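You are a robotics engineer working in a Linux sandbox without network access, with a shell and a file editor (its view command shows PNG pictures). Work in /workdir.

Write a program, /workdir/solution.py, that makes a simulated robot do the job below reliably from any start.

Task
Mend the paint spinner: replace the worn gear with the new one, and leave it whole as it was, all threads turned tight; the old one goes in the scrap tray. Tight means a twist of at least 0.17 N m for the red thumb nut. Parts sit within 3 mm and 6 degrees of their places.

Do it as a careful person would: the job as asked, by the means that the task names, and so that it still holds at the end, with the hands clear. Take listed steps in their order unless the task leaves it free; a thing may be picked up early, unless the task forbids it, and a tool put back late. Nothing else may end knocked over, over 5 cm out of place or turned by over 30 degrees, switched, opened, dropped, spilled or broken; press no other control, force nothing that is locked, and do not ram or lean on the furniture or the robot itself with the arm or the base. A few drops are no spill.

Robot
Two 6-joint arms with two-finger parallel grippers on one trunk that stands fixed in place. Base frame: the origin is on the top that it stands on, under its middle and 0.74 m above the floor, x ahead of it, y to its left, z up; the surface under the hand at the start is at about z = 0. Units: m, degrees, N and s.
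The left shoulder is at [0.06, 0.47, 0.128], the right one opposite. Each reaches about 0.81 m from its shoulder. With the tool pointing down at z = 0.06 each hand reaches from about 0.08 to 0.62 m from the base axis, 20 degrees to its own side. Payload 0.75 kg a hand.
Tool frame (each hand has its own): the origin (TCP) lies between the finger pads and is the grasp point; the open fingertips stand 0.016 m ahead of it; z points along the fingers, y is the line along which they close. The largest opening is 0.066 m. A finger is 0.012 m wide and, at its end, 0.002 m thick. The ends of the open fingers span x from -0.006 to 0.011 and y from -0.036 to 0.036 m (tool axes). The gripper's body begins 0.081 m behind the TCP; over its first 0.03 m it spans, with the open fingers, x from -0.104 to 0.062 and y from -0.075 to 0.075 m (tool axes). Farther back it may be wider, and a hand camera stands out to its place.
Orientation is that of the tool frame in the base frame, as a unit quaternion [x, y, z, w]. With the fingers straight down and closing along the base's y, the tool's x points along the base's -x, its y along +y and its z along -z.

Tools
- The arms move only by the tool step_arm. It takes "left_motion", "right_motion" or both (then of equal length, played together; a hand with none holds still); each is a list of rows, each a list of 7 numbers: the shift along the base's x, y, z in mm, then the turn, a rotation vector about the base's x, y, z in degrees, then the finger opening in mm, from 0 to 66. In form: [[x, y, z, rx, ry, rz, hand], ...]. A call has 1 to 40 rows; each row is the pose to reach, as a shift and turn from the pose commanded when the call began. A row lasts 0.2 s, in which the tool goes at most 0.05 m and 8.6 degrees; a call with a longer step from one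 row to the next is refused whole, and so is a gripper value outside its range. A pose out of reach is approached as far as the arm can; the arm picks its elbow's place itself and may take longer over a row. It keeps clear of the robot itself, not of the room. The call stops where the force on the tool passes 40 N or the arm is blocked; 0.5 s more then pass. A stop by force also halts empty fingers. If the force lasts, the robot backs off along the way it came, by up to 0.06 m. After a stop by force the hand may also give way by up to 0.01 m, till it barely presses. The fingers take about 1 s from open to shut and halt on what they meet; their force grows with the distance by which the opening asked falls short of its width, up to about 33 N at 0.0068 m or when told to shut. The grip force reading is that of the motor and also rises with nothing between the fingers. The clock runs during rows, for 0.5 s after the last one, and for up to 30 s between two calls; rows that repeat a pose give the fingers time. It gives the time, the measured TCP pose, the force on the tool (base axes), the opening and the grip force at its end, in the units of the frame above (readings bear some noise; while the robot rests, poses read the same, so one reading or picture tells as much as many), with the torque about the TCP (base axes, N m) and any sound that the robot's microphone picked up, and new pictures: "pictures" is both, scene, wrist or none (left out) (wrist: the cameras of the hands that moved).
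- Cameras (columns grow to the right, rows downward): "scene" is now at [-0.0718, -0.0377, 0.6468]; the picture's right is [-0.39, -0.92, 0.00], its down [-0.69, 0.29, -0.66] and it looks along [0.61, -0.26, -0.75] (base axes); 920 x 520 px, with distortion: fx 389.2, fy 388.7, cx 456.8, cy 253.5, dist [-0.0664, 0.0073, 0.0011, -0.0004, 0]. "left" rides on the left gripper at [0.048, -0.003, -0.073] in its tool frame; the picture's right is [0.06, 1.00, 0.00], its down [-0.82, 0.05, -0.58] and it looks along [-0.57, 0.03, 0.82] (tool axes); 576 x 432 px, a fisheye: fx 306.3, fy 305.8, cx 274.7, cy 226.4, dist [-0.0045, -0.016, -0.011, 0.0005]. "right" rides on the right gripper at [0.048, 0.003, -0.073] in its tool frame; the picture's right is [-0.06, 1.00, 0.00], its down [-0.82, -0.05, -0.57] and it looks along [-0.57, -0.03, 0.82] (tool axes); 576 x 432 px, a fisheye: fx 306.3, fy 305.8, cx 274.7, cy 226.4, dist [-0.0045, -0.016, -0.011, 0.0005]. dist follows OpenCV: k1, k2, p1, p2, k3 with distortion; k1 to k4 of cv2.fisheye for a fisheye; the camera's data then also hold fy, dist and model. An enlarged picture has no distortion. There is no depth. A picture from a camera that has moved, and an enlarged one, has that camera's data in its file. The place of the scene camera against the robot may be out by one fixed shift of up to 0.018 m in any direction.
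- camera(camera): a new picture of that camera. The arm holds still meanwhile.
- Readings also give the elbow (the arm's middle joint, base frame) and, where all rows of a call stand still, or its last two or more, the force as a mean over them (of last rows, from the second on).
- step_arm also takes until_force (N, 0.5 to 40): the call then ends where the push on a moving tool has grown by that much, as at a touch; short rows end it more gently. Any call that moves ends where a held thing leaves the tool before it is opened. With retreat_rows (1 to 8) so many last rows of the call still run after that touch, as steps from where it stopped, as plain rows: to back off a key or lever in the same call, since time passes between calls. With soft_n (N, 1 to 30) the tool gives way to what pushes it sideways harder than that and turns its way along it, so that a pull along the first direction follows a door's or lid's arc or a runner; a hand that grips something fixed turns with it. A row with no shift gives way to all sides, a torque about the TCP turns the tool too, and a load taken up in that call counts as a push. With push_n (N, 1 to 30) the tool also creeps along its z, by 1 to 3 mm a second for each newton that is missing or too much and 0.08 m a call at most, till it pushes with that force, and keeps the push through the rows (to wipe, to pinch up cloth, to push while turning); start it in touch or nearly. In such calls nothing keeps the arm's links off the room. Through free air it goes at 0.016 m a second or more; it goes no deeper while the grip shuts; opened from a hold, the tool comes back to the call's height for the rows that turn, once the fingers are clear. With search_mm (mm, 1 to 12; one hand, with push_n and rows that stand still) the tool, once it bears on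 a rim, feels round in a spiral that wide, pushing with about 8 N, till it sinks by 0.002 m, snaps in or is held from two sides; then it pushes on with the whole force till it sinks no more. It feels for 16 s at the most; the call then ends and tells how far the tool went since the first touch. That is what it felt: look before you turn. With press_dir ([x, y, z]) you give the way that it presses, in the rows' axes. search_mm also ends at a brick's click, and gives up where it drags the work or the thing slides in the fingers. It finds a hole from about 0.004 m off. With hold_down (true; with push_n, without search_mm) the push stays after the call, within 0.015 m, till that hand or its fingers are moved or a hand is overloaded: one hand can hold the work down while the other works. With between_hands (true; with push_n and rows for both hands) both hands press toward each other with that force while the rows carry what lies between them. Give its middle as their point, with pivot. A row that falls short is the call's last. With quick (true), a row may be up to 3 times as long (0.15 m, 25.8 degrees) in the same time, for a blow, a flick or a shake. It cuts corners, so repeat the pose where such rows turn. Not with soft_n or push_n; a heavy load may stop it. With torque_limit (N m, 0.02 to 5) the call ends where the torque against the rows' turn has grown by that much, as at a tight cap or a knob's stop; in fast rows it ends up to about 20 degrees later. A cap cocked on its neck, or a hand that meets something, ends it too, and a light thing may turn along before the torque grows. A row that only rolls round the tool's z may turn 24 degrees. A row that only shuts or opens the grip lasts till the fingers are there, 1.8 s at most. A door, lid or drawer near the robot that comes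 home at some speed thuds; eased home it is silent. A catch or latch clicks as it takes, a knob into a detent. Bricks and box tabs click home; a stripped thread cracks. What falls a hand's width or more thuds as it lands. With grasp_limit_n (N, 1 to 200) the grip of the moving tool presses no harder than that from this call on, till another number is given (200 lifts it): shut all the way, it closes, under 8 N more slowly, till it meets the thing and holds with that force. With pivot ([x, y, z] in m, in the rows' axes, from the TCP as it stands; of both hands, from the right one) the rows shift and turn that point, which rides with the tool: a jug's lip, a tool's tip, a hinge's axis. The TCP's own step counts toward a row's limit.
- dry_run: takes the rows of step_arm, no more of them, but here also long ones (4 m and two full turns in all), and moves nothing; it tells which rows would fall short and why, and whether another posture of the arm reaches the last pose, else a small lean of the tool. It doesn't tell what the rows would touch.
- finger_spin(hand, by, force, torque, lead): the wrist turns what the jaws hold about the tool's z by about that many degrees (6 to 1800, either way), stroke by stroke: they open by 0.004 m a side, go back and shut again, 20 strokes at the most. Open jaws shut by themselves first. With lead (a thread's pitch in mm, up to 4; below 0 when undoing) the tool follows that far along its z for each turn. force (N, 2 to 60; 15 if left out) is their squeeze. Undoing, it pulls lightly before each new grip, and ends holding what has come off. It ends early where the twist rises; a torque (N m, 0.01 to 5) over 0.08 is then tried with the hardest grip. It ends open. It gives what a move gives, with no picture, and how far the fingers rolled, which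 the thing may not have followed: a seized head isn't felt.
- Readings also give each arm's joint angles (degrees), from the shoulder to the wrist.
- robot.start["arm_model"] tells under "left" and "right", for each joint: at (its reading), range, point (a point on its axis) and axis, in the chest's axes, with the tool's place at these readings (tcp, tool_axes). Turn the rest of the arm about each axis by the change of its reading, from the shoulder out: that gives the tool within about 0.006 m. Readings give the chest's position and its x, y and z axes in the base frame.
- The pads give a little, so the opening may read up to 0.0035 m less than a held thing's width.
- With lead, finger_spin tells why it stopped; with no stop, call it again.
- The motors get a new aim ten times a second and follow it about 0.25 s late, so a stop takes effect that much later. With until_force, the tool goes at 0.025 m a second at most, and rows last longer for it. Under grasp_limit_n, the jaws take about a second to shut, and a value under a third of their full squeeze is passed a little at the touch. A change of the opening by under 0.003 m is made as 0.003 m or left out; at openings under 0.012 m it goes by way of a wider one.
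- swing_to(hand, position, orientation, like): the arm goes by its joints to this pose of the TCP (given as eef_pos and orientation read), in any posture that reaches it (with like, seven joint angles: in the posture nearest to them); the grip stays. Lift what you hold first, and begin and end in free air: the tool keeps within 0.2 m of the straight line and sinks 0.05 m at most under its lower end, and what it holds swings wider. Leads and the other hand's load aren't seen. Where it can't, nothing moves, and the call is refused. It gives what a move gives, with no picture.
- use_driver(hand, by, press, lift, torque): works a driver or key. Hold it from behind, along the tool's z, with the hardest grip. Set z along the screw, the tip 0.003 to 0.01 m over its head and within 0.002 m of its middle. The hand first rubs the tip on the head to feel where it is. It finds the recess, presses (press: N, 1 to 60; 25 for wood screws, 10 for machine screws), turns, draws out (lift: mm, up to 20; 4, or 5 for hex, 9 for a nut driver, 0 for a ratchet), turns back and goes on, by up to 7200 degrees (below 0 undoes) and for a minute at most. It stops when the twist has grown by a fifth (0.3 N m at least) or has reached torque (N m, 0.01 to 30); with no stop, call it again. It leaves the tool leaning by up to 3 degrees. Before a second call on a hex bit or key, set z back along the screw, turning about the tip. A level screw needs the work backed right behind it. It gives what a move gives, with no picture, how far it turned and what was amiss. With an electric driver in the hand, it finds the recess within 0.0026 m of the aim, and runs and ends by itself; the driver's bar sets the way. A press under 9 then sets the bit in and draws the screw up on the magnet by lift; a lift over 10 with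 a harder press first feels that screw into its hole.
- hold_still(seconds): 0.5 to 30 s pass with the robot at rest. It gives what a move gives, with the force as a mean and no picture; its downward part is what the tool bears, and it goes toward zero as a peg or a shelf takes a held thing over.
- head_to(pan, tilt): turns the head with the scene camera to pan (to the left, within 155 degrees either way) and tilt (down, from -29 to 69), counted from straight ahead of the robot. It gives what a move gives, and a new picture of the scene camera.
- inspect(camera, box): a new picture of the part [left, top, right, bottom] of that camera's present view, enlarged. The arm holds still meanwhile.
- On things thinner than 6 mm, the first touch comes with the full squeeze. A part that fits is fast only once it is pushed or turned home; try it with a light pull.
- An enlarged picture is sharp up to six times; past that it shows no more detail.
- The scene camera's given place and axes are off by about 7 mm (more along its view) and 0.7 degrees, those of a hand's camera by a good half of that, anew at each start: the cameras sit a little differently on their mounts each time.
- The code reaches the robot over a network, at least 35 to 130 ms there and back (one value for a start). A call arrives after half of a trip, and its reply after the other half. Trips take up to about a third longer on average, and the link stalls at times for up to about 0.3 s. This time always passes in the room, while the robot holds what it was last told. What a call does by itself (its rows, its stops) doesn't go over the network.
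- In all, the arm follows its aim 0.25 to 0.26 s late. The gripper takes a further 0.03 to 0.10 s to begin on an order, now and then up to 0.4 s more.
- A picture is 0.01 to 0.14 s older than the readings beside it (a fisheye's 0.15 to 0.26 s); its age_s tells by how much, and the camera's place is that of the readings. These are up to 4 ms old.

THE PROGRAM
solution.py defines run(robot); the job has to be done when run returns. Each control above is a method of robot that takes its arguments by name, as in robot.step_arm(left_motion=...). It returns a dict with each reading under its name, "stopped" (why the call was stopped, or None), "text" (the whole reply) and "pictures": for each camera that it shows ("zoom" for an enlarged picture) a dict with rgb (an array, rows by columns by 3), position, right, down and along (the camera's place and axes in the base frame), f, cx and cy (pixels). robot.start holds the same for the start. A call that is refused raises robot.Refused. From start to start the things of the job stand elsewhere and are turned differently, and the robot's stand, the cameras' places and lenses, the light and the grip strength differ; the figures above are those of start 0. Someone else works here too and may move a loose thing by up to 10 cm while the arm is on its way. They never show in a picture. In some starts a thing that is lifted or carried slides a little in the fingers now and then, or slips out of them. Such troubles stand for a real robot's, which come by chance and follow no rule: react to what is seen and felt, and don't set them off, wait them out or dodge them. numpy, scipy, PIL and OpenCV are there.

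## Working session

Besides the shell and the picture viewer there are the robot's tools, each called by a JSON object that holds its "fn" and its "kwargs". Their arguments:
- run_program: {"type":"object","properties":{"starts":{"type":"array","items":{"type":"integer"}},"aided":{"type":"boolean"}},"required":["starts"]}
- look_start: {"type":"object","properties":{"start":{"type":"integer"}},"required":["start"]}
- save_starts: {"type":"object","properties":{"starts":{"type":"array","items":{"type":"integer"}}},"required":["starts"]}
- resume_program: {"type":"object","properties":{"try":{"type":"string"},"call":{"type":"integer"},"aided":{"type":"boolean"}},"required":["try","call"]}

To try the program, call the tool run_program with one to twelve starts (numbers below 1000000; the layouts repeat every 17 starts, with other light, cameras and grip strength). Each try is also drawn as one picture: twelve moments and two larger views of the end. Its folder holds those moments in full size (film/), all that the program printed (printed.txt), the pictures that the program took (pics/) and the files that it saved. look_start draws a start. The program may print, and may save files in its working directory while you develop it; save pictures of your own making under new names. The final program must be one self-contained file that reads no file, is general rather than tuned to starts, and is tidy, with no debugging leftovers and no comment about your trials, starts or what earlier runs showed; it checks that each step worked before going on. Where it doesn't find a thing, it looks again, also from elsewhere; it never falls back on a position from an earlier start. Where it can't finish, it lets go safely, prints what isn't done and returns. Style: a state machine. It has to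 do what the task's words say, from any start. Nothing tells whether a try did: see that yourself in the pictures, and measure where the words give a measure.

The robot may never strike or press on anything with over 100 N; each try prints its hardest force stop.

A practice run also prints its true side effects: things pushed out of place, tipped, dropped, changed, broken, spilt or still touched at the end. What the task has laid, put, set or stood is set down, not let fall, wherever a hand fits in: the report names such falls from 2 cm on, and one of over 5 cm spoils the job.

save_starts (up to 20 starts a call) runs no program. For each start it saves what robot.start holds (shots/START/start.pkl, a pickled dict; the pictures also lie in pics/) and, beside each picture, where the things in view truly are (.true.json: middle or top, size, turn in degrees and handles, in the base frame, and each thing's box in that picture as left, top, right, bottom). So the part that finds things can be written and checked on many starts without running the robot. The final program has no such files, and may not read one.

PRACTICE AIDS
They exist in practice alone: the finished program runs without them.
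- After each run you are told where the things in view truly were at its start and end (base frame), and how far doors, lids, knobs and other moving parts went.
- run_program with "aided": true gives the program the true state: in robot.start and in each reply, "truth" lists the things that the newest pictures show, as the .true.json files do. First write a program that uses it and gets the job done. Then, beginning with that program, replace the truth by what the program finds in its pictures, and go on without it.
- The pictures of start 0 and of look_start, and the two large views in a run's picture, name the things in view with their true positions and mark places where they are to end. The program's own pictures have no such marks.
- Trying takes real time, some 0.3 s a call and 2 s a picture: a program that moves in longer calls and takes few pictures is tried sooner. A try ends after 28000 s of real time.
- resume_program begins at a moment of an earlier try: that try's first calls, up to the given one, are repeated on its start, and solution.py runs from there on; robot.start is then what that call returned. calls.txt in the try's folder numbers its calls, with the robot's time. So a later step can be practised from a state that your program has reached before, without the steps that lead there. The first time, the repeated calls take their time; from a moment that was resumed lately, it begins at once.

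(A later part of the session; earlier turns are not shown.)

```bash
cd /workdir && grep -n "STATE" runs/019_start7/printed.txt | tail -14; awk '/STATE PICK bridge/{c++} c>=2' runs/019_start7/printed.txt | grep -v "settle\|move" | cut -c1-170 | sed -n '28,110p'
```

```text
307:[289 422s] STATE PICK black gear real 1146
319:[300 438s] STATE FIT black gear real 1173
344:[322 465s] STATE PICK bridge real 1245
357:[334 484s] STATE FIT bridge real 1278
377:[352 504s] STATE PICK platter real 1349
390:[364 525s] STATE FIT platter real 1386
402:[371 536s] STATE RECOVER platter real 1410
404:[372 538s] STATE FIT platter real 1414
416:[379 548s] STATE RECOVER platter real 1435
418:[380 550s] STATE PARK platter real 1439
430:[391 562s] STATE PICK platter real 1464
439:[398 576s] STATE RECOVER platter real 1490
442:[401 581s] STATE PICK platter real 1497
451:[409 600s] STATE GIVE_UP platter real 1528
[359 518s]   see platter m 1.00 [ 378.7 -331.     8.6] tilt [-0.2 -0.1] yaw -90.2 d [-0.8 -1.   0.2] 0.1s
[360 519s]     press [ 381.3 -329.7   32.9] e [-0.58 -0.78 -1.13 -0.09  0.3   0.03] w 53.6 F [-5.0, -2.2, 0.7]
[362 522s]     grip [ 380.9 -329.6   32.9] e [-0.41  0.13 -0.01 -0.05  0.23  0.01] w 31.4 F [0.4, 1.3, 0.1] q7 -0.2 wound -0.083 tw 0.05
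[364 525s]   see platter m 1.00 [ 376.9 -331.1  107.8] tilt [-0.1 -0.2] yaw -89.8 d [ 0.1 -0.   0.1] 0.1s
[364 525s]   hold [ 2.5 -0.5 24.3] tilt [-0.3 -0.1] yaw -6.2
[364 525s] STATE FIT platter real 1386
[366 528s]   see platter m 1.00 [272.1  -6.4 107.8] tilt [0.4 0.2] yaw -103.9 d [-0.3  0.  -0.7] 0.1s
[366 528s]   hold [ 2.6 -0.3 24.9] tilt [-0.3 -0.1] yaw -9.5
[368 531s]   see platter m 1.00 [274.2  -6.1  91.7] tilt [-0.1 -0.3] yaw -107.5 d [-0.1  0.1 -0. ] 0.1s
[368 531s]   hold [ 2.6 -0.1 24.9] tilt [-0.4 -0.1] yaw -9.4
[370 534s]   see platter m 1.00 [274.5  -5.1  92.9] tilt [-0.1 -0.6] yaw -107.5 d [0.3 0.  0.3] 0.2s
[370 534s]   hold [ 2.4 -0.4 24.7] tilt [-0.3 -0.1] yaw -9.4
[371 536s]     press [275.2  -3.2 111.2] e [-0.3  -0.24  1.81  0.25  0.03 -0.15] w 31.1 F [-6.0, -9.6, -3.7]
FIT: the platter missed its pin
[371 536s] STATE RECOVER platter real 1410
[372 538s] STATE FIT platter real 1414
[374 539s]   see platter m 1.00 [274.6  -4.7 111.1] tilt [-0.  -0.3] yaw -107.5 d [-0.6 -0.2 -0.1] 0.2s
[374 539s]   hold [ 2.8  0.1 24.7] tilt [-0.3 -0.1] yaw -9.4
[376 542s]   see platter m 1.00 [275.6  -3.6  95.3] tilt [-0.4 -1.1] yaw -107.2 d [ 0.3 -0.2 -0.2] 0.2s
[376 542s]   hold [ 2.8 -0.3 24.9] tilt [-0.3 -0.1] yaw -9.5
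[378 546s]   see platter m 1.00 [274.7  -5.1  96.5] tilt [-0.3 -0.7] yaw -107.6 d [0.2 0.2 0.3] 0.2s
[378 546s]   hold [ 2.5 -0.4 24.6] tilt [-0.3 -0.1] yaw -9.6
[379 548s]     press [275.9  -2.2 110.7] e [ 0.54  0.66  5.1   0.46 -0.24 -0.13] w 31.1 F [-0.5, -1.3, 1.4]
FIT: the platter missed its pin
[379 548s] STATE RECOVER platter real 1435
[380 550s] STATE PARK platter real 1439
[382 552s]   see platter m 1.00 [  70.6 -159.   111.2] tilt [ 0.2 -0.3] yaw -89.9 d [-0.4 -0.1 -0.2] 0.2s
[382 552s]   hold [ 2.7 -0.1 24.8] tilt [-0.3 -0.1] yaw -9.5
[384 555s]     press [  72.1 -156.9   30.4] e [ 1.62  0.23  2.37  0.5  -0.1   0.05] w 31.1 F [1.1, 0.8, 1.5]
[385 556s]     press [  72.1 -156.5   27.1] e [ 1.6   0.72  2.07  0.49 -0.12 -0.14] w 31.1 F [0.7, 1.1, 1.9]
[386 557s]     press [  72.2 -157.    25. ] e [ 1.76  0.21  2.97  0.49 -0.14 -0.17] w 31.1 F [0.6, 1.4, 2.3]
[387 558s]     press [  72.1 -156.5   24.2] e [ 1.6   0.7   5.18  0.65 -0.16 -0.18] w 31.1 F [1.2, -1.4, 11.6]
[389 560s]     grip [  71.7 -155.7   25.6] e [-0.38  0.81  1.44  0.41  0.05  0.16] w 53.3 F [0.1, 5.1, -2.9] q7 7.2 wound -0.072 tw 0.05
[391 562s]   see platter m 1.00 [  70.5 -157.6   -0.8] tilt [0.1 0. ] yaw -89.7 d [-0.9  1.8 -0.2] 0.2s
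[391 562s] STATE PICK platter real 1464
[393 565s]   see spinner m 0.62 [274.7  -4.9   6.3] tilt [ 0.  -0.1] yaw -107.5 d [0.3 0.1 0.1] 2.7s
[395 570s]   see platter m 1.00 [  70.7 -157.6   -1. ] tilt [0.1 0. ] yaw -89.7 d [ 0.2  0.  -0.2] 0.2s
[398 576s]   see platter m 0.10 [  71.5 -160.    -1.3] tilt [1.9 0.3] yaw -87.5 d [ 0.8 -2.4 -0.4] 1.2s
PICK: the platter is not where it should be
[398 576s] STATE RECOVER platter real 1490
[400 579s]     grip [  72.4 -149.1   45.4] e [ 0.53  0.32  0.16  0.05 -0.06 -0.15] w 65.9 F [0.4, 3.2, -1.4] q7 -0.4 wound -0.094 tw -0.03
[401 581s] STATE PICK platter real 1497
[403 583s]   see spinner m 0.62 [274.3  -4.9   6.2] tilt [ 0.  -0.2] yaw -107.5 d [-0.4  0.  -0.1] 2.5s
[405 588s]   see platter m 0.16 [  98.3 -188.4   -0.2] tilt [-2.6 -1.5] yaw -89.7 d [ 27.6 -30.9   0.7] 2.3s
[408 599s] !! step_arm stopped in row 9 (right hand): the arm was blocked (upper arm on something outside); the commanded pose is now the measured one [] {}
PICK: the arm stopped short (stopped in row 9 (right hand): the arm was blocked (upper arm on something outside); the commanded pose is now the measured one)
[409 600s] STATE GIVE_UP platter real 1528
[411 601s]     grip [ 170.7 -334.4  180.3] e [-0.4   0.    0.03  0.11  0.04 -0.  ] w 65.9 F [1.6, 5.7, -0.2] q7 5.5 wound -0.076 tw 0.09
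Not done: fit the platter, fit the red nut, tighten the nut, put the spinner back.
```

```bash
cd /workdir && sed -n '/^\[46[0-9] /,$p' runs/019_start0/printed.txt | grep -v "see " | cut -c1-160 | head -120
```

```text
[460 691s]     settle [299.1 -69.7 112.8] e [-0.44 -1.05 -1.32 -0.34 -0.06 -0.01] w 46.0 F [2.8, 4.1, -0.2]
[462 695s]     settle [301.9 -65.8 115.4] e [ 0.88  1.31  1.24  0.45 -0.12  0.02] w 46.0 F [3.8, 5.5, 0.6]
[463 698s]     settle [300.6 -66.7 113.3] e [-0.43  0.42 -0.86  0.13 -0.23  0.02] w 46.0 F [4.8, 6.3, 0.5]
[465 701s]     settle [300.8 -67.7 115.3] e [-0.13 -0.55  1.54 -0.05  0.03 -0.01] w 46.0 F [0.1, -0.8, -0.3]
[467 702s]     press [301.2 -68.1  96.2] e [ 0.71 -0.21  0.1  -0.07 -0.13 -0.1 ] w 46.0 F [-1.1, -0.8, 1.5]
[471 706s]     grip [300.7 -68.5  96. ] e [-0.5  -0.4  -0.21 -0.14  0.07 -0.11] w 24.0 F [-2.5, -2.4, -0.1] q7 -160.0 wound -0.089 tw 0.05
[472 709s] !! step_arm stopped in row 8 (right hand): the held thing left the tool; the commanded pose is now the measured one [] {}
[473 710s]     roll [297.3 -78.3  99.4] e [-0.8  -2.6  -2.02 -0.6   0.23  0.21] w 0.0 F [-1.2, 1.3, -4.2] q7 8.2 wound -0.089 tw 0.06
SCREW_ON: the arm stopped short (stopped in row 8 (right hand): the held thing left the tool; the commanded pose is now the measured one)
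[473 710s] STATE RECOVER  real 1803
[475 712s]     grip [297.4 -79.4 100.9] e [ 0.1  -1.1   1.5  -0.11 -0.05  0.  ] w 22.1 F [-1.4, -2.6, 0.1] q7 8.2 wound -0.072 tw 0.01
[476 713s]     move [297.4 -79.1 134. ] e [ 0.12 -0.81  0.37 -0.31  0.11  0.11] w 22.1 F [1.6, 1.9, -0.4]
[476 713s] STATE SCREW_ON  real 1807
[477 714s]     move [303.1 -67.1 133.3] e [ 1.24 -0.83 -0.34 -0.24  0.11 -0.16] w 22.1 F [3.1, 5.8, 1.6]
[479 716s]     move [300.7 -67.6 133.4] e [-0.11  0.97 -0.51 -0.04 -0.08 -0.19] w 22.1 F [3.5, 7.0, 0.6]
[482 724s]     move [304.3 -60.1 133.2] e [ 1.13 -0.78 -0.69 -0.07 -0.07 -0.16] w 46.0 F [3.9, 5.5, 2.1]
[483 727s]     settle [302.  -60.9 110.2] e [-1.54 -2.26 -3.33 -0.55  0.44 -0.27] w 46.0 F [-0.3, -1.8, -3.3]
[485 730s]     settle [306.4 -56.9 115.5] e [ 1.68  2.11  1.52  0.28 -0.26  0.14] w 46.0 F [4.2, 7.3, 1.1]
[486 733s]     settle [304.8 -59.4 113.4] e [ 0.08 -0.39 -0.5  -0.04 -0.   -0.11] w 46.0 F [2.6, 5.7, 0.4]
[488 737s]     settle [304.2 -57.3 116. ] e [-0.76  0.9   1.76  0.23 -0.03  0.  ] w 46.0 F [0.2, 1.6, 0.7]
[489 740s]     settle [305.5 -58.  114.6] e [ 0.54  0.19  0.36  0.12 -0.07  0.26] w 46.0 F [2.2, 5.4, 0.5]
[491 742s]     press [304.2 -60.6  94.9] e [-0.36 -1.72 -2.3  -0.33  0.09 -0.2 ] w 46.0 F [-3.0, -5.8, 0.9]
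[495 746s]     grip [303.5 -60.3  94.4] e [-0.7   0.3  -0.51 -0.14  0.07  0.11] w 23.8 F [2.8, 6.6, 0.7] q7 -160.2 wound -0.069 tw -0.12
[496 750s]     roll [305.7 -62.5  94.3] e [ 1.51 -1.91 -0.01 -0.17  0.1   0.05] w 23.4 F [0.1, -2.1, 0.1] q7 159.7 wound -0.035 tw -0.24
[497 750s]     grip [305.7 -62.5  94.3] e [ 1.51 -1.91 -0.01 -0.17  0.1   0.05] w 34.3 F [0.9, 2.4, 0.1] q7 159.7 wound -0.035 tw -0.03
[498 754s]     roll [305.9 -62.7  94.5] e [ 1.71 -2.1   0.19 -0.21 -0.07 -1.07] w 34.3 F [-1.8, -3.3, -2.2] q7 -159.1 wound -0.167 tw 0.06
[500 754s] STATE TIGHTEN  real 1915
[501 756s]     grip [305.4 -62.9  94.7] e [ 1.21 -2.3   0.39 -0.36  0.   -0.71] w 22.3 F [-3.7, -5.7, 0.0] q7 -159.4 wound -0.132 tw 0.06
[502 757s]     roll [305.4 -62.9  94.7] e [ 1.21 -2.3   0.39 -0.44  0.01  0.84] w 22.3 F [1.5, 1.3, 0.3] q7 -156.9 wound 0.035 tw -0.41
[503 758s]     roll [305.4 -62.9  94.7] e [ 1.21 -2.3   0.39 -0.53  0.    0.88] w 22.3 F [1.8, 2.1, 1.4] q7 -154.3 wound 0.035 tw -0.47
[504 759s]     roll [305.4 -62.8  94.7] e [ 1.21 -2.2   0.39 -0.37 -0.06  0.91] w 22.3 F [1.6, 0.3, 1.4] q7 -151.9 wound 0.041 tw -0.50
[505 760s]     roll [305.4 -62.8  94.7] e [ 1.2  -2.2   0.39 -0.46 -0.06  1.29] w 22.3 F [4.6, 4.7, 2.7] q7 -149.7 wound 0.078 tw -0.57
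[506 760s]     roll [305.4 -62.8  94.7] e [ 1.21 -2.2   0.39 -0.44 -0.04  0.85] w 22.3 F [-1.4, -2.4, -0.3] q7 -147.1 wound 0.032 tw -0.54
[507 761s]     roll [305.2 -63.   94.7] e [ 1.01 -2.4   0.39 -0.42 -0.01  1.08] w 22.3 F [-0.6, -4.5, 0.1] q7 -144.8 wound 0.058 tw -0.60
[508 762s]     roll [305.2 -63.   94.7] e [ 1.01 -2.4   0.39 -0.4   0.01  1.08] w 22.5 F [5.8, 5.3, 2.6] q7 -142.5 wound 0.061 tw -0.61
[509 763s]     roll [305.4 -62.9  94.7] e [ 1.2  -2.3   0.39 -0.48 -0.1   1.06] w 22.6 F [4.8, 6.1, 3.1] q7 -140.1 wound 0.051 tw -0.58
[510 764s]     roll [305.3 -62.9  94.7] e [ 1.1  -2.3   0.4  -0.45 -0.19  1.03] w 22.6 F [-0.1, -2.5, 0.1] q7 -137.7 wound 0.041 tw -0.61
[511 764s]     roll [305.7 -62.8  94.7] e [ 1.5  -2.2   0.4  -0.43 -0.16  1.3 ] w 22.9 F [4.1, 3.3, 1.8] q7 -135.5 wound 0.077 tw -0.64
[512 765s]     roll [305.4 -62.9  94.7] e [ 1.2  -2.3   0.39 -0.42 -0.03  1.16] w 22.9 F [-2.6, -4.8, 0.8] q7 -133.3 wound 0.068 tw -0.61
[513 766s]     roll [305.4 -63.   94.7] e [ 1.2  -2.4   0.39 -0.4  -0.12  1.21] w 23.1 F [2.0, 2.4, 1.1] q7 -131.0 wound 0.069 tw -0.53
[514 767s]     roll [306.  -62.9  94.5] e [ 1.8  -2.3   0.2  -0.38 -0.21  1.03] w 23.2 F [4.3, 4.5, 2.1] q7 -128.6 wound 0.050 tw -0.58
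[515 768s]     roll [306.  -63.1  94.6] e [ 1.8  -2.5   0.29 -0.36 -0.08  1.02] w 23.4 F [-2.1, -5.6, -0.2] q7 -126.3 wound 0.059 tw -0.51
[516 768s]     roll [306.3 -63.2  94.6] e [ 2.1  -2.6   0.29 -0.46 -0.17  1.04] w 23.6 F [-0.3, -2.6, 0.1] q7 -124.0 wound 0.057 tw -0.51
[517 769s]     roll [306.4 -63.4  94.5] e [ 2.21 -2.81  0.19 -0.44 -0.03  0.86] w 23.6 F [-1.0, -3.9, -0.9] q7 -121.6 wound 0.049 tw -0.49
[518 770s]     roll [306.7 -63.9  94.8] e [ 2.51 -3.31  0.49 -0.42 -0.12  0.41] w 23.6 F [3.1, 3.0, 1.7] q7 -118.7 wound 0.001 tw -0.27
[519 771s]     roll [307.1 -64.1  94.8] e [ 2.91 -3.51  0.49 -0.41 -0.1   1.3 ] w 23.6 F [2.7, -0.7, 0.3] q7 -116.8 wound 0.107 tw -0.60
[520 772s]     roll [306.8 -64.3  94.8] e [ 2.61 -3.71  0.49 -0.51 -0.07  1.23] w 23.4 F [3.3, 1.0, 1.5] q7 -114.8 wound 0.095 tw -0.69
[521 772s]     roll [306.7 -64.5  94.5] e [ 2.5  -3.91  0.19 -0.5  -0.16  1.15] w 23.4 F [4.7, 3.3, 1.8] q7 -112.7 wound 0.080 tw -0.72
[522 773s]     roll [306.7 -64.5  94.5] e [ 2.5  -3.91  0.19 -0.49 -0.14  1.44] w 23.4 F [-0.6, -4.0, 0.2] q7 -110.9 wound 0.114 tw -0.70
[523 774s]     roll [306.5 -64.5  94.5] e [ 2.31 -3.91  0.19 -0.57  0.01  1.41] w 23.4 F [0.6, -4.5, -0.1] q7 -109.1 wound 0.114 tw -0.76
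[524 775s]     roll [306.8 -64.8  94.5] e [ 2.61 -4.21  0.19 -0.57 -0.09  0.55] w 22.9 F [1.7, -2.3, 0.7] q7 -106.4 wound 0.020 tw -0.37
[525 776s]     roll [307.5 -65.1  94.6] e [ 3.31 -4.51  0.29 -0.57 -0.17  0.56] w 22.6 F [0.0, -4.8, 0.6] q7 -103.8 wound 0.026 tw -0.40
[526 777s]     roll [307.9 -65.5  94.6] e [ 3.71 -4.91  0.29 -0.66 -0.12  0.73] w 22.3 F [0.7, -3.3, 0.1] q7 -101.4 wound 0.051 tw -0.46
[527 777s]     roll [308.2 -66.   94.7] e [ 4.01 -5.42  0.39 -0.76 -0.07  0.64] w 22.1 F [0.0, -2.6, -0.4] q7 -99.0 wound 0.049 tw -0.44
[528 778s]     roll [308.6 -66.4  94.7] e [ 4.41 -5.82  0.39 -0.77 -0.15  0.36] w 21.9 F [1.9, -1.4, -0.4] q7 -96.3 wound 0.019 tw -0.41
[529 779s]     roll [309.  -66.9  94.6] e [ 4.81 -6.33  0.28 -0.72 -0.    0.31] w 21.9 F [-1.0, -6.2, 0.4] q7 -93.8 wound 0.033 tw -0.44
[530 780s]     roll [309.2 -67.2  94.6] e [ 5.01 -6.62  0.28 -0.84 -0.05  0.47] w 21.9 F [0.1, -5.0, 0.1] q7 -91.3 wound 0.047 tw -0.38
[531 781s]     roll [309.2 -67.5  94.4] e [ 5.01 -6.93  0.18 -0.93  0.02  0.86] w 21.6 F [-0.6, -5.4, -0.2] q7 -89.3 wound 0.093 tw -0.53
[532 781s]     roll [308.5 -67.3  94.5] e [ 4.31 -6.73  0.27 -0.87  0.15  0.7 ] w 21.6 F [0.7, -3.0, 1.6] q7 -87.2 wound 0.076 tw -0.67
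[533 782s]     roll [308.5 -67.6  94.6] e [ 4.31 -7.02  0.38 -1.04  0.01  0.94] w 21.6 F [5.6, 2.0, 5.1] q7 -85.1 wound 0.089 tw -0.82
[534 783s]     roll [307.4 -66.7  94.5] e [ 3.21 -6.12  0.28 -0.87  0.1   0.66] w 21.6 F [-3.1, -9.7, 0.0] q7 -82.8 wound 0.053 tw -0.64
[535 784s]     roll [306.7 -66.5  94.5] e [ 2.51 -5.92  0.28 -0.85  0.14  1.18] w 21.6 F [1.2, -2.9, 4.6] q7 -80.8 wound 0.103 tw -0.87
[536 785s]     roll [306.7 -66.7  94.5] e [ 2.51 -6.11  0.27 -0.98  0.1   1.35] w 21.6 F [5.1, 1.0, 5.8] q7 -79.0 wound 0.116 tw -0.82
[537 786s]     roll [306.3 -66.3  94.5] e [ 2.11 -5.71  0.27 -0.96  0.13  1.2 ] w 21.6 F [-3.7, -10.7, -0.2] q7 -77.0 wound 0.094 tw -0.64
[538 786s]     roll [305.7 -66.2  94.5] e [ 1.5  -5.61  0.28 -0.99  0.05  1.2 ] w 21.6 F [-1.8, -5.8, 0.0] q7 -74.9 wound 0.081 tw -0.78
[539 787s]     roll [305.2 -65.7  94.5] e [ 1.   -5.11  0.28 -0.82  0.14  1.01] w 21.6 F [-2.9, -9.0, -0.1] q7 -72.6 wound 0.063 tw -0.78
[540 788s]     roll [305.  -65.7  94.7] e [ 0.8  -5.1   0.48 -1.    0.01  0.98] w 21.3 F [-2.0, -6.8, 0.1] q7 -70.2 wound 0.044 tw -0.41
[541 789s]     roll [304.9 -66.4  94.2] e [ 0.7  -5.81 -0.04 -1.12  0.26  0.37] w 20.7 F [-1.4, -5.1, 2.2] q7 -67.2 wound -0.009 tw -0.25
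[542 790s]     roll [304.8 -67.2  94.3] e [ 0.61 -6.61  0.06 -1.35  0.32  0.28] w 19.6 F [-1.6, -4.6, 2.5] q7 -64.2 wound -0.019 tw -0.14
[543 791s]     roll [304.5 -68.   94.3] e [ 0.31 -7.41  0.06 -1.47  0.33  0.12] w 18.9 F [-2.7, -8.1, 3.6] q7 -61.0 wound -0.038 tw -0.23
[544 792s]     roll [304.4 -68.5  94.4] e [ 0.21 -7.91  0.15 -1.62  0.52  0.49] w 18.1 F [-1.2, -5.5, 5.1] q7 -58.3 wound 0.010 tw -0.27
[545 792s]     roll [304.6 -68.9  94.7] e [ 0.41 -8.32  0.44 -1.59  0.57  0.61] w 17.7 F [-1.4, -6.3, 4.4] q7 -55.7 wound 0.033 tw -0.32
[546 793s]     roll [304.7 -69.1  95. ] e [ 0.51 -8.52  0.75 -1.62  0.53  0.78] w 17.4 F [-1.4, -6.9, 3.2] q7 -53.3 wound 0.050 tw -0.43
[547 794s]     roll [304.5 -69.1  95.5] e [ 0.31 -8.52  1.24 -1.59  0.58  0.8 ] w 17.1 F [-0.9, -3.9, 5.3] q7 -50.9 wound 0.053 tw -0.48
[548 795s]     roll [304.5 -69.2  95.8] e [ 0.31 -8.61  1.55 -1.54  0.46  0.87] w 16.9 F [-4.0, -10.8, 3.6] q7 -48.6 wound 0.057 tw -0.51
[549 796s]     roll [303.3 -66.1  95.6] e [-0.9  -5.51  1.36 -0.86  0.57  0.75] w 16.8 F [-2.1, -4.5, 1.3] q7 -46.1 wound 0.042 tw -0.36
[550 796s]     roll [302.2 -63.9  94.8] e [-2.   -3.3   0.57 -0.56  0.39  0.79] w 16.8 F [-2.4, -4.3, -1.1] q7 -43.4 wound 0.019 tw -0.35
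[551 797s]     roll [301.2 -63.3  94.6] e [-3.01 -2.69  0.37 -0.52  0.26  0.79] w 16.5 F [-4.7, -5.2, 0.4] q7 -40.6 wound -0.003 tw -0.35
[552 798s]     roll [300.8 -63.8  94.6] e [-3.4  -3.19  0.36 -0.82  0.44  0.75] w 16.1 F [-2.9, -2.2, 2.6] q7 -37.6 wound -0.009 tw -0.18
[553 800s] !! step_arm stopped in row 1 (right hand): the held thing left the tool; the commanded pose is now the measured one [] {}
[554 800s]     roll [304.6 -68.9 100.7] e [ 0.   -1.5   1.3  -0.24 -0.08  0.16] w 0.0 F [0.0, 2.0, -3.4] q7 -34.6 wound -0.095 tw 0.10
TIGHTEN: the arm stopped short (stopped in row 1 (right hand): the held thing left the tool; the commanded pose is now the measured one)
[554 800s] STATE RECOVER  real 2236
[556 802s]     grip [304.6 -69.3 101. ] e [ 0.   -0.4   0.29 -0.08  0.08 -0.  ] w 22.1 F [2.7, 4.4, 0.9] q7 -34.6 wound -0.065 tw 0.05
[557 804s]     move [303.4 -70.3 133.6] e [-1.18 -1.42 -0.26 -0.09  0.23 -0.05] w 22.1 F [1.2, 1.3, 0.0]
[557 804s] STATE SCREW_ON  real 2242
[558 806s]     move [307.4 -62.2 132.9] e [-0.06 -1.02 -1.   -0.01  0.04  0.11] w 22.1 F [0.3, 0.5, -1.3]
[560 808s]     move [305.7 -63.3 133.3] e [-0.73 -0.36 -0.47 -0.12 -0.05  0.19] w 22.1 F [3.6, 5.0, 0.7]
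[563 816s]     move [300.9 -51.  134.1] e [ 1.07 -1.82  0.34 -0.47  0.05 -0.28] w 46.0 F [-1.0, -3.3, -3.1]
[564 819s]     settle [301.9 -48.5 112.9] e [ 1.68 -0.14 -0.25 -0.32  0.12 -0.14] w 46.0 F [4.1, 5.8, -0.9]
[566 822s]     settle [300.3 -49.6 111.9] e [-0.13 -0.54 -1.86 -0.22  0.17 -0.08] w 46.0 F [2.8, 3.9, -1.1]
[568 826s]     settle [300.7 -48.8 114.4] e [ 0.03 -0.31  0.48  0.1  -0.   -0.08] w 46.0 F [1.5, 2.3, -0.3]
[570 827s]     press [300.6 -49.   98.3] e [ 0.32  0.18  1.38  0.35 -0.17 -0.17] w 46.0 F [-0.8, -1.5, 2.9]
[571 828s]     press [300.5 -49.   96.2] e [ 0.34  0.23  0.09  0.18 -0.19 -0.17] w 46.0 F [-1.4, -3.6, 1.3]
[575 832s]     grip [301.  -48.8  96.3] e [ 0.5   0.2   0.1  -0.07 -0.15  0.  ] w 22.6 F [0.9, 1.1, -0.2] q7 -160.0 wound -0.081 tw -0.03
[576 834s] !! step_arm stopped in row 5 (right hand): the held thing left the tool; the commanded pose is now the measured one [] {}
[577 836s] !! swing_to stopped (right hand): the held thing left the tool; the commanded pose is now the measured one [] {}
[577 836s]     roll [309.7 -60.8 103.5] e [ 1.7  -1.5   2.52  0.14 -0.47 -0.15] w 7.2 F [-1.1, -2.3, 0.2] q7 -68.0 wound -0.123 tw -0.07
SCREW_ON: the arm stopped short (stopped in row 5 (right hand): the held thing left the tool; the commanded pose is now the measured one)
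[577 836s] STATE RECOVER  real 2330
[579 838s]     grip [309.6 -62.1  98.2] e [-0.1  -1.3  -5.32 -0.4   0.21 -0.36] w 22.1 F [-0.5, -0.8, 2.5] q7 -67.7 wound -0.108 tw -0.03
[580 839s]     move [308.1 -64.  123.6] e [ -1.58  -3.21 -10.1   -1.32   0.68  -0.3 ] w 22.1 F [-2.9, -6.7, -2.7]
[580 839s] STATE SCREW_ON  real 2341
[581 842s]     move [300.8 -47.2 122.5] e [ -1.1   -0.75 -11.2    0.25   1.38  -0.38] w 22.1 F [1.3, 3.0, -1.0]
[583 844s]     move [298.  -50.7 122.8] e [ -2.56  -1.39 -10.74   0.25   1.32  -0.2 ] w 22.1 F [-0.6, 1.0, -0.5]
[586 851s]     move [299.1 -51.7 122.5] e [ -0.69  -2.29 -11.03  -0.54  -1.53  -0.23] w 46.0 F [2.1, 3.7, -1.0]
[587 854s]     settle [298.2 -51.7 101. ] e [ -2.11  -3.03 -12.23  -1.    -1.41  -0.22] w 46.0 F [-1.3, -2.3, -2.8]
[589 858s]     settle [298.4 -50.8 102.8] e [ -2.15  -2.17 -10.97  -0.71  -0.89  -0.05] w 46.0 F [0.2, 1.1, -1.2]
[590 861s]     settle [300.9 -51.7 104.9] e [ 0.36 -3.1  -8.87 -0.43 -0.67 -0.16] w 46.0 F [0.2, 0.5, -2.0]
[591 864s]     settle [301.2 -49.7 107.9] e [ 0.67 -1.1  -5.87 -0.1  -0.57 -0.05] w 46.0 F [-1.7, -1.6, -1.2]
[592 867s]     settle [299.2 -51.1 108.7] e [-1.33 -2.41 -5.   -0.22  0.12  0.06] w 46.0 F [-1.8, -2.3, -2.6]
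[593 870s]     settle [299.9 -51.4 109.7] e [-0.62 -2.71 -4.   -0.22  0.12 -0.05] w 46.0 F [-2.6, -4.5, -2.7]
[594 873s]     settle [300.6 -49.  113.6] e [ 0.08 -0.31 -0.18  0.22 -0.09 -0.31] w 46.0 F [-1.7, -2.5, -1.7]
[596 874s]     press [299.8 -50.8  93.1] e [-0.45 -1.46 -4.37 -0.62  0.27 -0.04] w 46.0 F [-4.7, -7.5, -0.1]
[600 878s]     grip [300.1 -49.7  93.3] e [ 0.4   1.1   0.21  0.18 -0.18  0.  ] w 22.6 F [-2.6, -3.1, -0.9] q7 -160.0 wound -0.218 tw 0.04
[601 882s] !! step_arm stopped in row 14 (right hand): the held thing left the tool; the commanded pose is now the measured one [] {}
[602 883s]     roll [299.7 -62.6 103.5] e [-0.97 -2.84  5.32 -0.39  1.75  0.29] w 13.0 F [-0.7, 1.9, -4.4] q7 158.1 wound -0.122 tw 0.09
SCREW_ON: the arm stopped short (stopped in row 14 (right hand): the held thing left the tool; the commanded pose is now the measured one)
[602 883s] STATE GIVE_UP  real 2474
[604 885s]     grip [299.8 -61.7 114.9] e [ 0.12  0.97 11.45  0.46  1.25  0.44] w 26.8 F [-1.4, -2.2, -0.9] q7 157.0 wound -0.091 tw 0.10
```

```bash
cd /workdir && grep "see spinner" runs/019_start1/printed.txt | cut -c1-110 | sed -n '9,24p'; grep -B12 -A8 "held thing left" runs/019_start7/printed.txt | cut -c1-160 | head -40;  grep -B8 -A22 "held thing left" runs/019_start8/printed.txt | cut -c1-160 | head -40
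```

```text
[246 352s]   see spinner m 0.54 [363.3 -81.3   7. ] tilt [ 0.1 -0.2] yaw -79.5 d [ 0.5 -0.5 -0.2] 1.3s
[249 357s]   see spinner m 0.52 [363.1 -81.4   7.3] tilt [ 0.1 -0.2] yaw -79.5 d [-0.3 -0.1  0.2] 1.4s
[254 368s]   see spinner m 0.56 [363.1 -81.4   7.1] tilt [ 0.1 -0.2] yaw -79.5 d [-0.  -0.  -0.1] 1.2s
[258 376s]   see spinner m 0.47 [362.2 -82.5   8.6] tilt [ 0.1 -0.1] yaw -78.7 d [-0.9 -1.   1.4] 1.2s
[282 412s]   see spinner m 0.79 [362.2 -82.4   7.2] tilt [ 0.3 -0.1] yaw -79.5 d [-0.9 -1.   0. ] 0.5s
[285 414s]   see spinner m 0.59 [362.8 -81.    7.3] tilt [ 0.1 -0.2] yaw -79.5 d [0.7 1.4 0.1] 1.0s
[288 419s]   see spinner m 0.46 [363.1 -81.2   7.2] tilt [ 0.1 -0.2] yaw -79.5 d [ 0.2 -0.2 -0. ] 1.2s
[291 425s]   see spinner m 0.78 [364.2 -79.9   7.2] tilt [ 0.1 -0.6] yaw -79.4 d [ 1.4  1.1 -0.1] 0.5s
[294 427s]   see spinner m 0.60 [363.  -81.    7.1] tilt [ 0.1 -0.2] yaw -79.5 d [-1.3 -1.1 -0.1] 1.1s
[297 432s]   see spinner m 0.36 [364.2 -80.7   5.2] tilt [-0.6 -1.7] yaw -79.8 d [ 1.3  0.3 -2. ] 1.1s
[326 476s]   see spinner m 0.75 [364.  -80.6   7.1] tilt [ 0.  -0.3] yaw -79.5 d [ 1.   0.4 -0. ] 0.6s
[329 478s]   see spinner m 0.56 [362.9 -80.8   7.3] tilt [ 0.1 -0.2] yaw -79.5 d [-1.1 -0.2  0.2] 1.3s
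[332 484s]   see spinner m 0.50 [363.3 -81.3   7.1] tilt [ 0.1 -0.2] yaw -79.4 d [ 0.4 -0.4 -0.2] 1.2s
[119 179s]     move [130.1 -20.3 138. ] e [-1.13 -0.59  4.7   0.63  0.15  0.06] w 45.9 F [0.3, 0.7, -0.6]
[120 179s]   see red nut m 0.94 [130.1 -17.7  -0.2] tilt [0.2 0.3] yaw -90.0 d [-0.4  1.   0.7] 0.2s
[120 179s] STATE PICK platter real 560
[121 182s]     move [276.9  -4.3 138.2] e [ 1.14 -1.23  4.84  0.54  0.05 -0.2 ] w 45.9 F [0.0, 0.0, 0.1]
[122 182s]   see platter m 1.00 [274.5  -5.   57. ] tilt [ 0.  -0.1] yaw -17.4 d [-0.2  0.3  0.2] 0.1s
[123 183s]     move [276.9  -4.2 138.5] e [ 1.29 -1.39  4.93  0.53  0.04 -0.22] w 45.9 F [-0.7, -2.0, -1.1]
[124 183s]   see platter m 1.00 [274.6  -5.1  57. ] tilt [ 0.  -0.1] yaw -17.4 d [ 0.1 -0.1 -0. ] 0.1s
[125 184s]     move [276.9  -5.3 138.6] e [ 1.19 -2.34  5.08  0.33 -0.08 -0.21] w 54.0 F [-3.3, -6.8, -1.8]
[126 188s]     settle [276.9  -0.3 103.7] e [ 0.73  1.37  4.69  0.76 -0.18 -0.03] w 54.0 F [4.0, 7.6, 1.3]
[127 188s]   see platter m 1.00 [274.3  -5.4  56.3] tilt [ 0.  -0.1] yaw -17.5 d [-0.2 -0.3 -0.7] 0.2s
[128 189s]     press [275.9  -3.7  77.9] e [ 0.42 -0.41  0.81  0.05 -0.12 -0.06] w 54.0 F [-2.5, -5.7, 1.5]
[130 192s]     grip [275.6  -4.4  77.9] e [-0.31 -0.7   0.08 -0.16  0.03  0.1 ] w 31.4 F [-0.1, -0.6, -0.7] q7 -0.1 wound -0.064 tw -0.02
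[131 195s] !! step_arm stopped in row 10 (right hand): the held thing left the tool; the commanded pose is now the measured one [] {}
[132 196s]     move [273.5  -5.9 123.2] e [-0.9  -1.59 -2.8  -0.34  0.32  0.03] w 0.0 F [2.5, 5.1, -4.0]
PICK: the arm stopped short (stopped in row 10 (right hand): the held thing left the tool; the commanded pose is now the measured one)
[132 196s] STATE RECOVER platter real 607
[134 198s]     grip [272.4  -5.8 123.9] e [-1.11  0.09  0.73  0.03  0.16  0.  ] w 21.8 F [0.4, 2.7, 0.4] q7 -0.2 wound -0.077 tw 0.02
[135 199s]     move [273.3  -5.9 134.9] e [-0.2   0.02  1.38  0.32 -0.06 -0.05] w 21.8 F [1.7, 2.8, 0.2]
[135 199s] STATE PICK platter real 612
[136 200s]     move [275.1  -2.5 133.3] e [-0.28  0.65 -0.25 -0.05  0.13 -0.23] w 21.8 F [4.3, 8.8, 1.1]
[137 200s]   see platter m 1.00 [275.5  -4.3  56.2] tilt [-0.1 -0.2] yaw -16.9 d [ 1.2  1.  -0.1] 0.2s
[138 202s]     move [275.4  -2.8 132.8] e [-1.   -0.47  0.04 -0.15  0.17 -0.17] w 21.8 F [0.5, 1.9, -0.8]
[139 202s]   see platter m 1.00 [274.4  -5.   56.9] tilt [ 0.1 -0.1] yaw -17.0 d [-1.1 -0.7  0.6] 0.2s
[312 442s]     settle [149.  -45.4  32.2] e [ 0.39 -0.35 -0.94 -0.56 -0.06 -0.19] w 49.1 F [0.4, -4.3, -1.9]
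[313 442s]   see bridge m 0.95 [147.8 -50.9   1.2] tilt [-0.1  0.3] yaw -90.2 d [-0.4  0.1  0.2] 0.3s
[314 446s]     settle [147.1 -44.5  32.4] e [-1.42  0.39 -0.9  -0.06 -0.02  0.03] w 49.1 F [1.6, 3.0, -2.3]
[315 449s]     settle [149.9 -45.1  33.1] e [ 1.4  -0.22 -0.18  0.18 -0.11  0.11] w 49.1 F [2.0, 7.3, -1.2]
[316 452s]     settle [148.3 -43.3  35.2] e [-0.18  1.57  1.91  0.19  0.22 -0.22] w 49.1 F [-0.1, 4.5, -0.4]
[317 452s]   see bridge m 0.96 [147.2 -50.6   0.9] tilt [0.1 0.2] yaw -90.3 d [-0.6  0.3 -0.4] 0.3s
[318 453s]     press [148.  -48.   18.7] e [ 0.27  0.61  1.48  0.24 -0.1  -0.05] w 49.1 F [-0.9, -0.9, 2.2]
[320 456s]     grip [148.5 -49.3  18.5] e [ 0.5  -1.3  -0.22 -0.25 -0.08  0.08] w 27.4 F [1.1, 0.2, -0.1] q7 -11.5 wound -0.107 tw -0.04
[321 459s] !! step_arm stopped in row 10 (right hand): the held thing left the tool; the commanded pose is now the measured one [] {}
[322 460s]     move [148.4 -52.7 125.9] e [-0.19 -3.5  -5.08 -0.97  0.17 -0.  ] w 0.0 F [0.5, 0.4, -4.0]
PICK: the arm stopped short (stopped in row 10 (right hand): the held thing left the tool; the commanded pose is now the measured one)
[322 460s] STATE RECOVER bridge real 1171
[324 462s]     grip [148.6 -53.1 127.2] e [ 0.21 -0.4   1.32  0.24  0.07  0.16] w 21.9 F [-0.6, 0.4, -1.0] q7 -12.0 wound -0.081 tw 0.09
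[324 462s] STATE PICK bridge real 1174
[325 463s]     move [149.  -48.2 136.7] e [ 1.65 -0.6   1.56 -0.02  0.08  0.23] w 21.9 F [-0.1, -1.2, 0.0]
[326 463s]   see bridge m 0.99 [143.2 -50.3   1.1] tilt [-0.2  0.3] yaw -87.7 d [-4.   0.2  0.2] 0.3s
[327 464s]     move [144.  -47.2 135.9] e [ 1.37 -0.    0.77  0.09  0.23  0.06] w 49.0 F [1.9, 4.0, 0.6]
[328 468s]     settle [144.8 -44.9  32.4] e [ 1.15 -0.52 -0.75 -0.    0.02 -0.04] w 49.0 F [0.5, 1.5, -0.4]
[329 468s]   see bridge m 0.96 [143.2 -49.9   1.1] tilt [0.  0.2] yaw -87.7 d [0.  0.4 0. ] 0.3s
[330 470s]     press [144.2 -48.7  19.1] e [ 1.16 -1.25 -0.66 -0.13  0.07 -0.04] w 49.0 F [-0.6, -4.9, 2.3]
[332 472s]     grip [144.3 -49.4  19. ] e [ 0.1  -0.7  -0.12 -0.32 -0.    0.16] w 27.4 F [0.7, 2.5, -0.8] q7 -13.5 wound -0.089 tw -0.01
[333 475s]     move [144.3 -49.1 135. ] e [ 0.08 -0.44 -0.14 -0.09  0.02  0.19] w 27.4 F [0.1, 3.0, -2.0]
[334 475s]   see bridge m 0.63 [143.6 -50.  117.1] tilt [5.  0.2] yaw -87.7 d [ 0.5 -0.4 -0. ] 4.1s
[334 475s]   hold [ 0.7  0.8 17.9] tilt [-0.3  5.1] yaw 0.1
[334 475s] STATE FIT bridge real 1200
[335 481s]     move [316.7 -45.3 134.2] e [ 3.16 -2.01 -0.95 -0.13  0.27 -0.21] w 27.4 F [2.3, 1.8, -0.3]
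[336 481s]   see spinner m 0.69 [313.5 -45.2   8.4] tilt [-0.1 -0.6] yaw -92.6 d [ 0.3  0.5 -0.1] 2.6s
[337 485s]     move [304.8 -45.5 134.9] e [-1.54 -0.52 -0.31  0.08  0.12  0.34] w 27.4 F [0.7, 2.6, -0.3]
[338 485s]   see bridge m 0.95 [306.6 -46.2 117.4] tilt [-4.6 -0.4] yaw -92.4 d [ 1.  -0.1  0.5] 0.3s
[338 485s]   hold [ 0.8 -0.3 17.5] tilt [-0.3  0.5] yaw 0.2
[339 485s]   see spinner m 0.70 [313.6 -45.    8.4] tilt [-0.  -0.7] yaw -92.7 d [ 0.1  0.2 -0.1] 0.6s
[340 489s]     settle [312.4 -47.  113.5] e [-0.94 -1.91 -2.5  -0.63  0.33  0.17] w 27.4 F [-0.9, -4.3, -3.2]
[341 489s]   see bridge m 0.92 [312.6 -47.4  95.9] tilt [-0.7 -0.9] yaw -92.4 d [-0.2  0.2 -0.1] 0.3s
```

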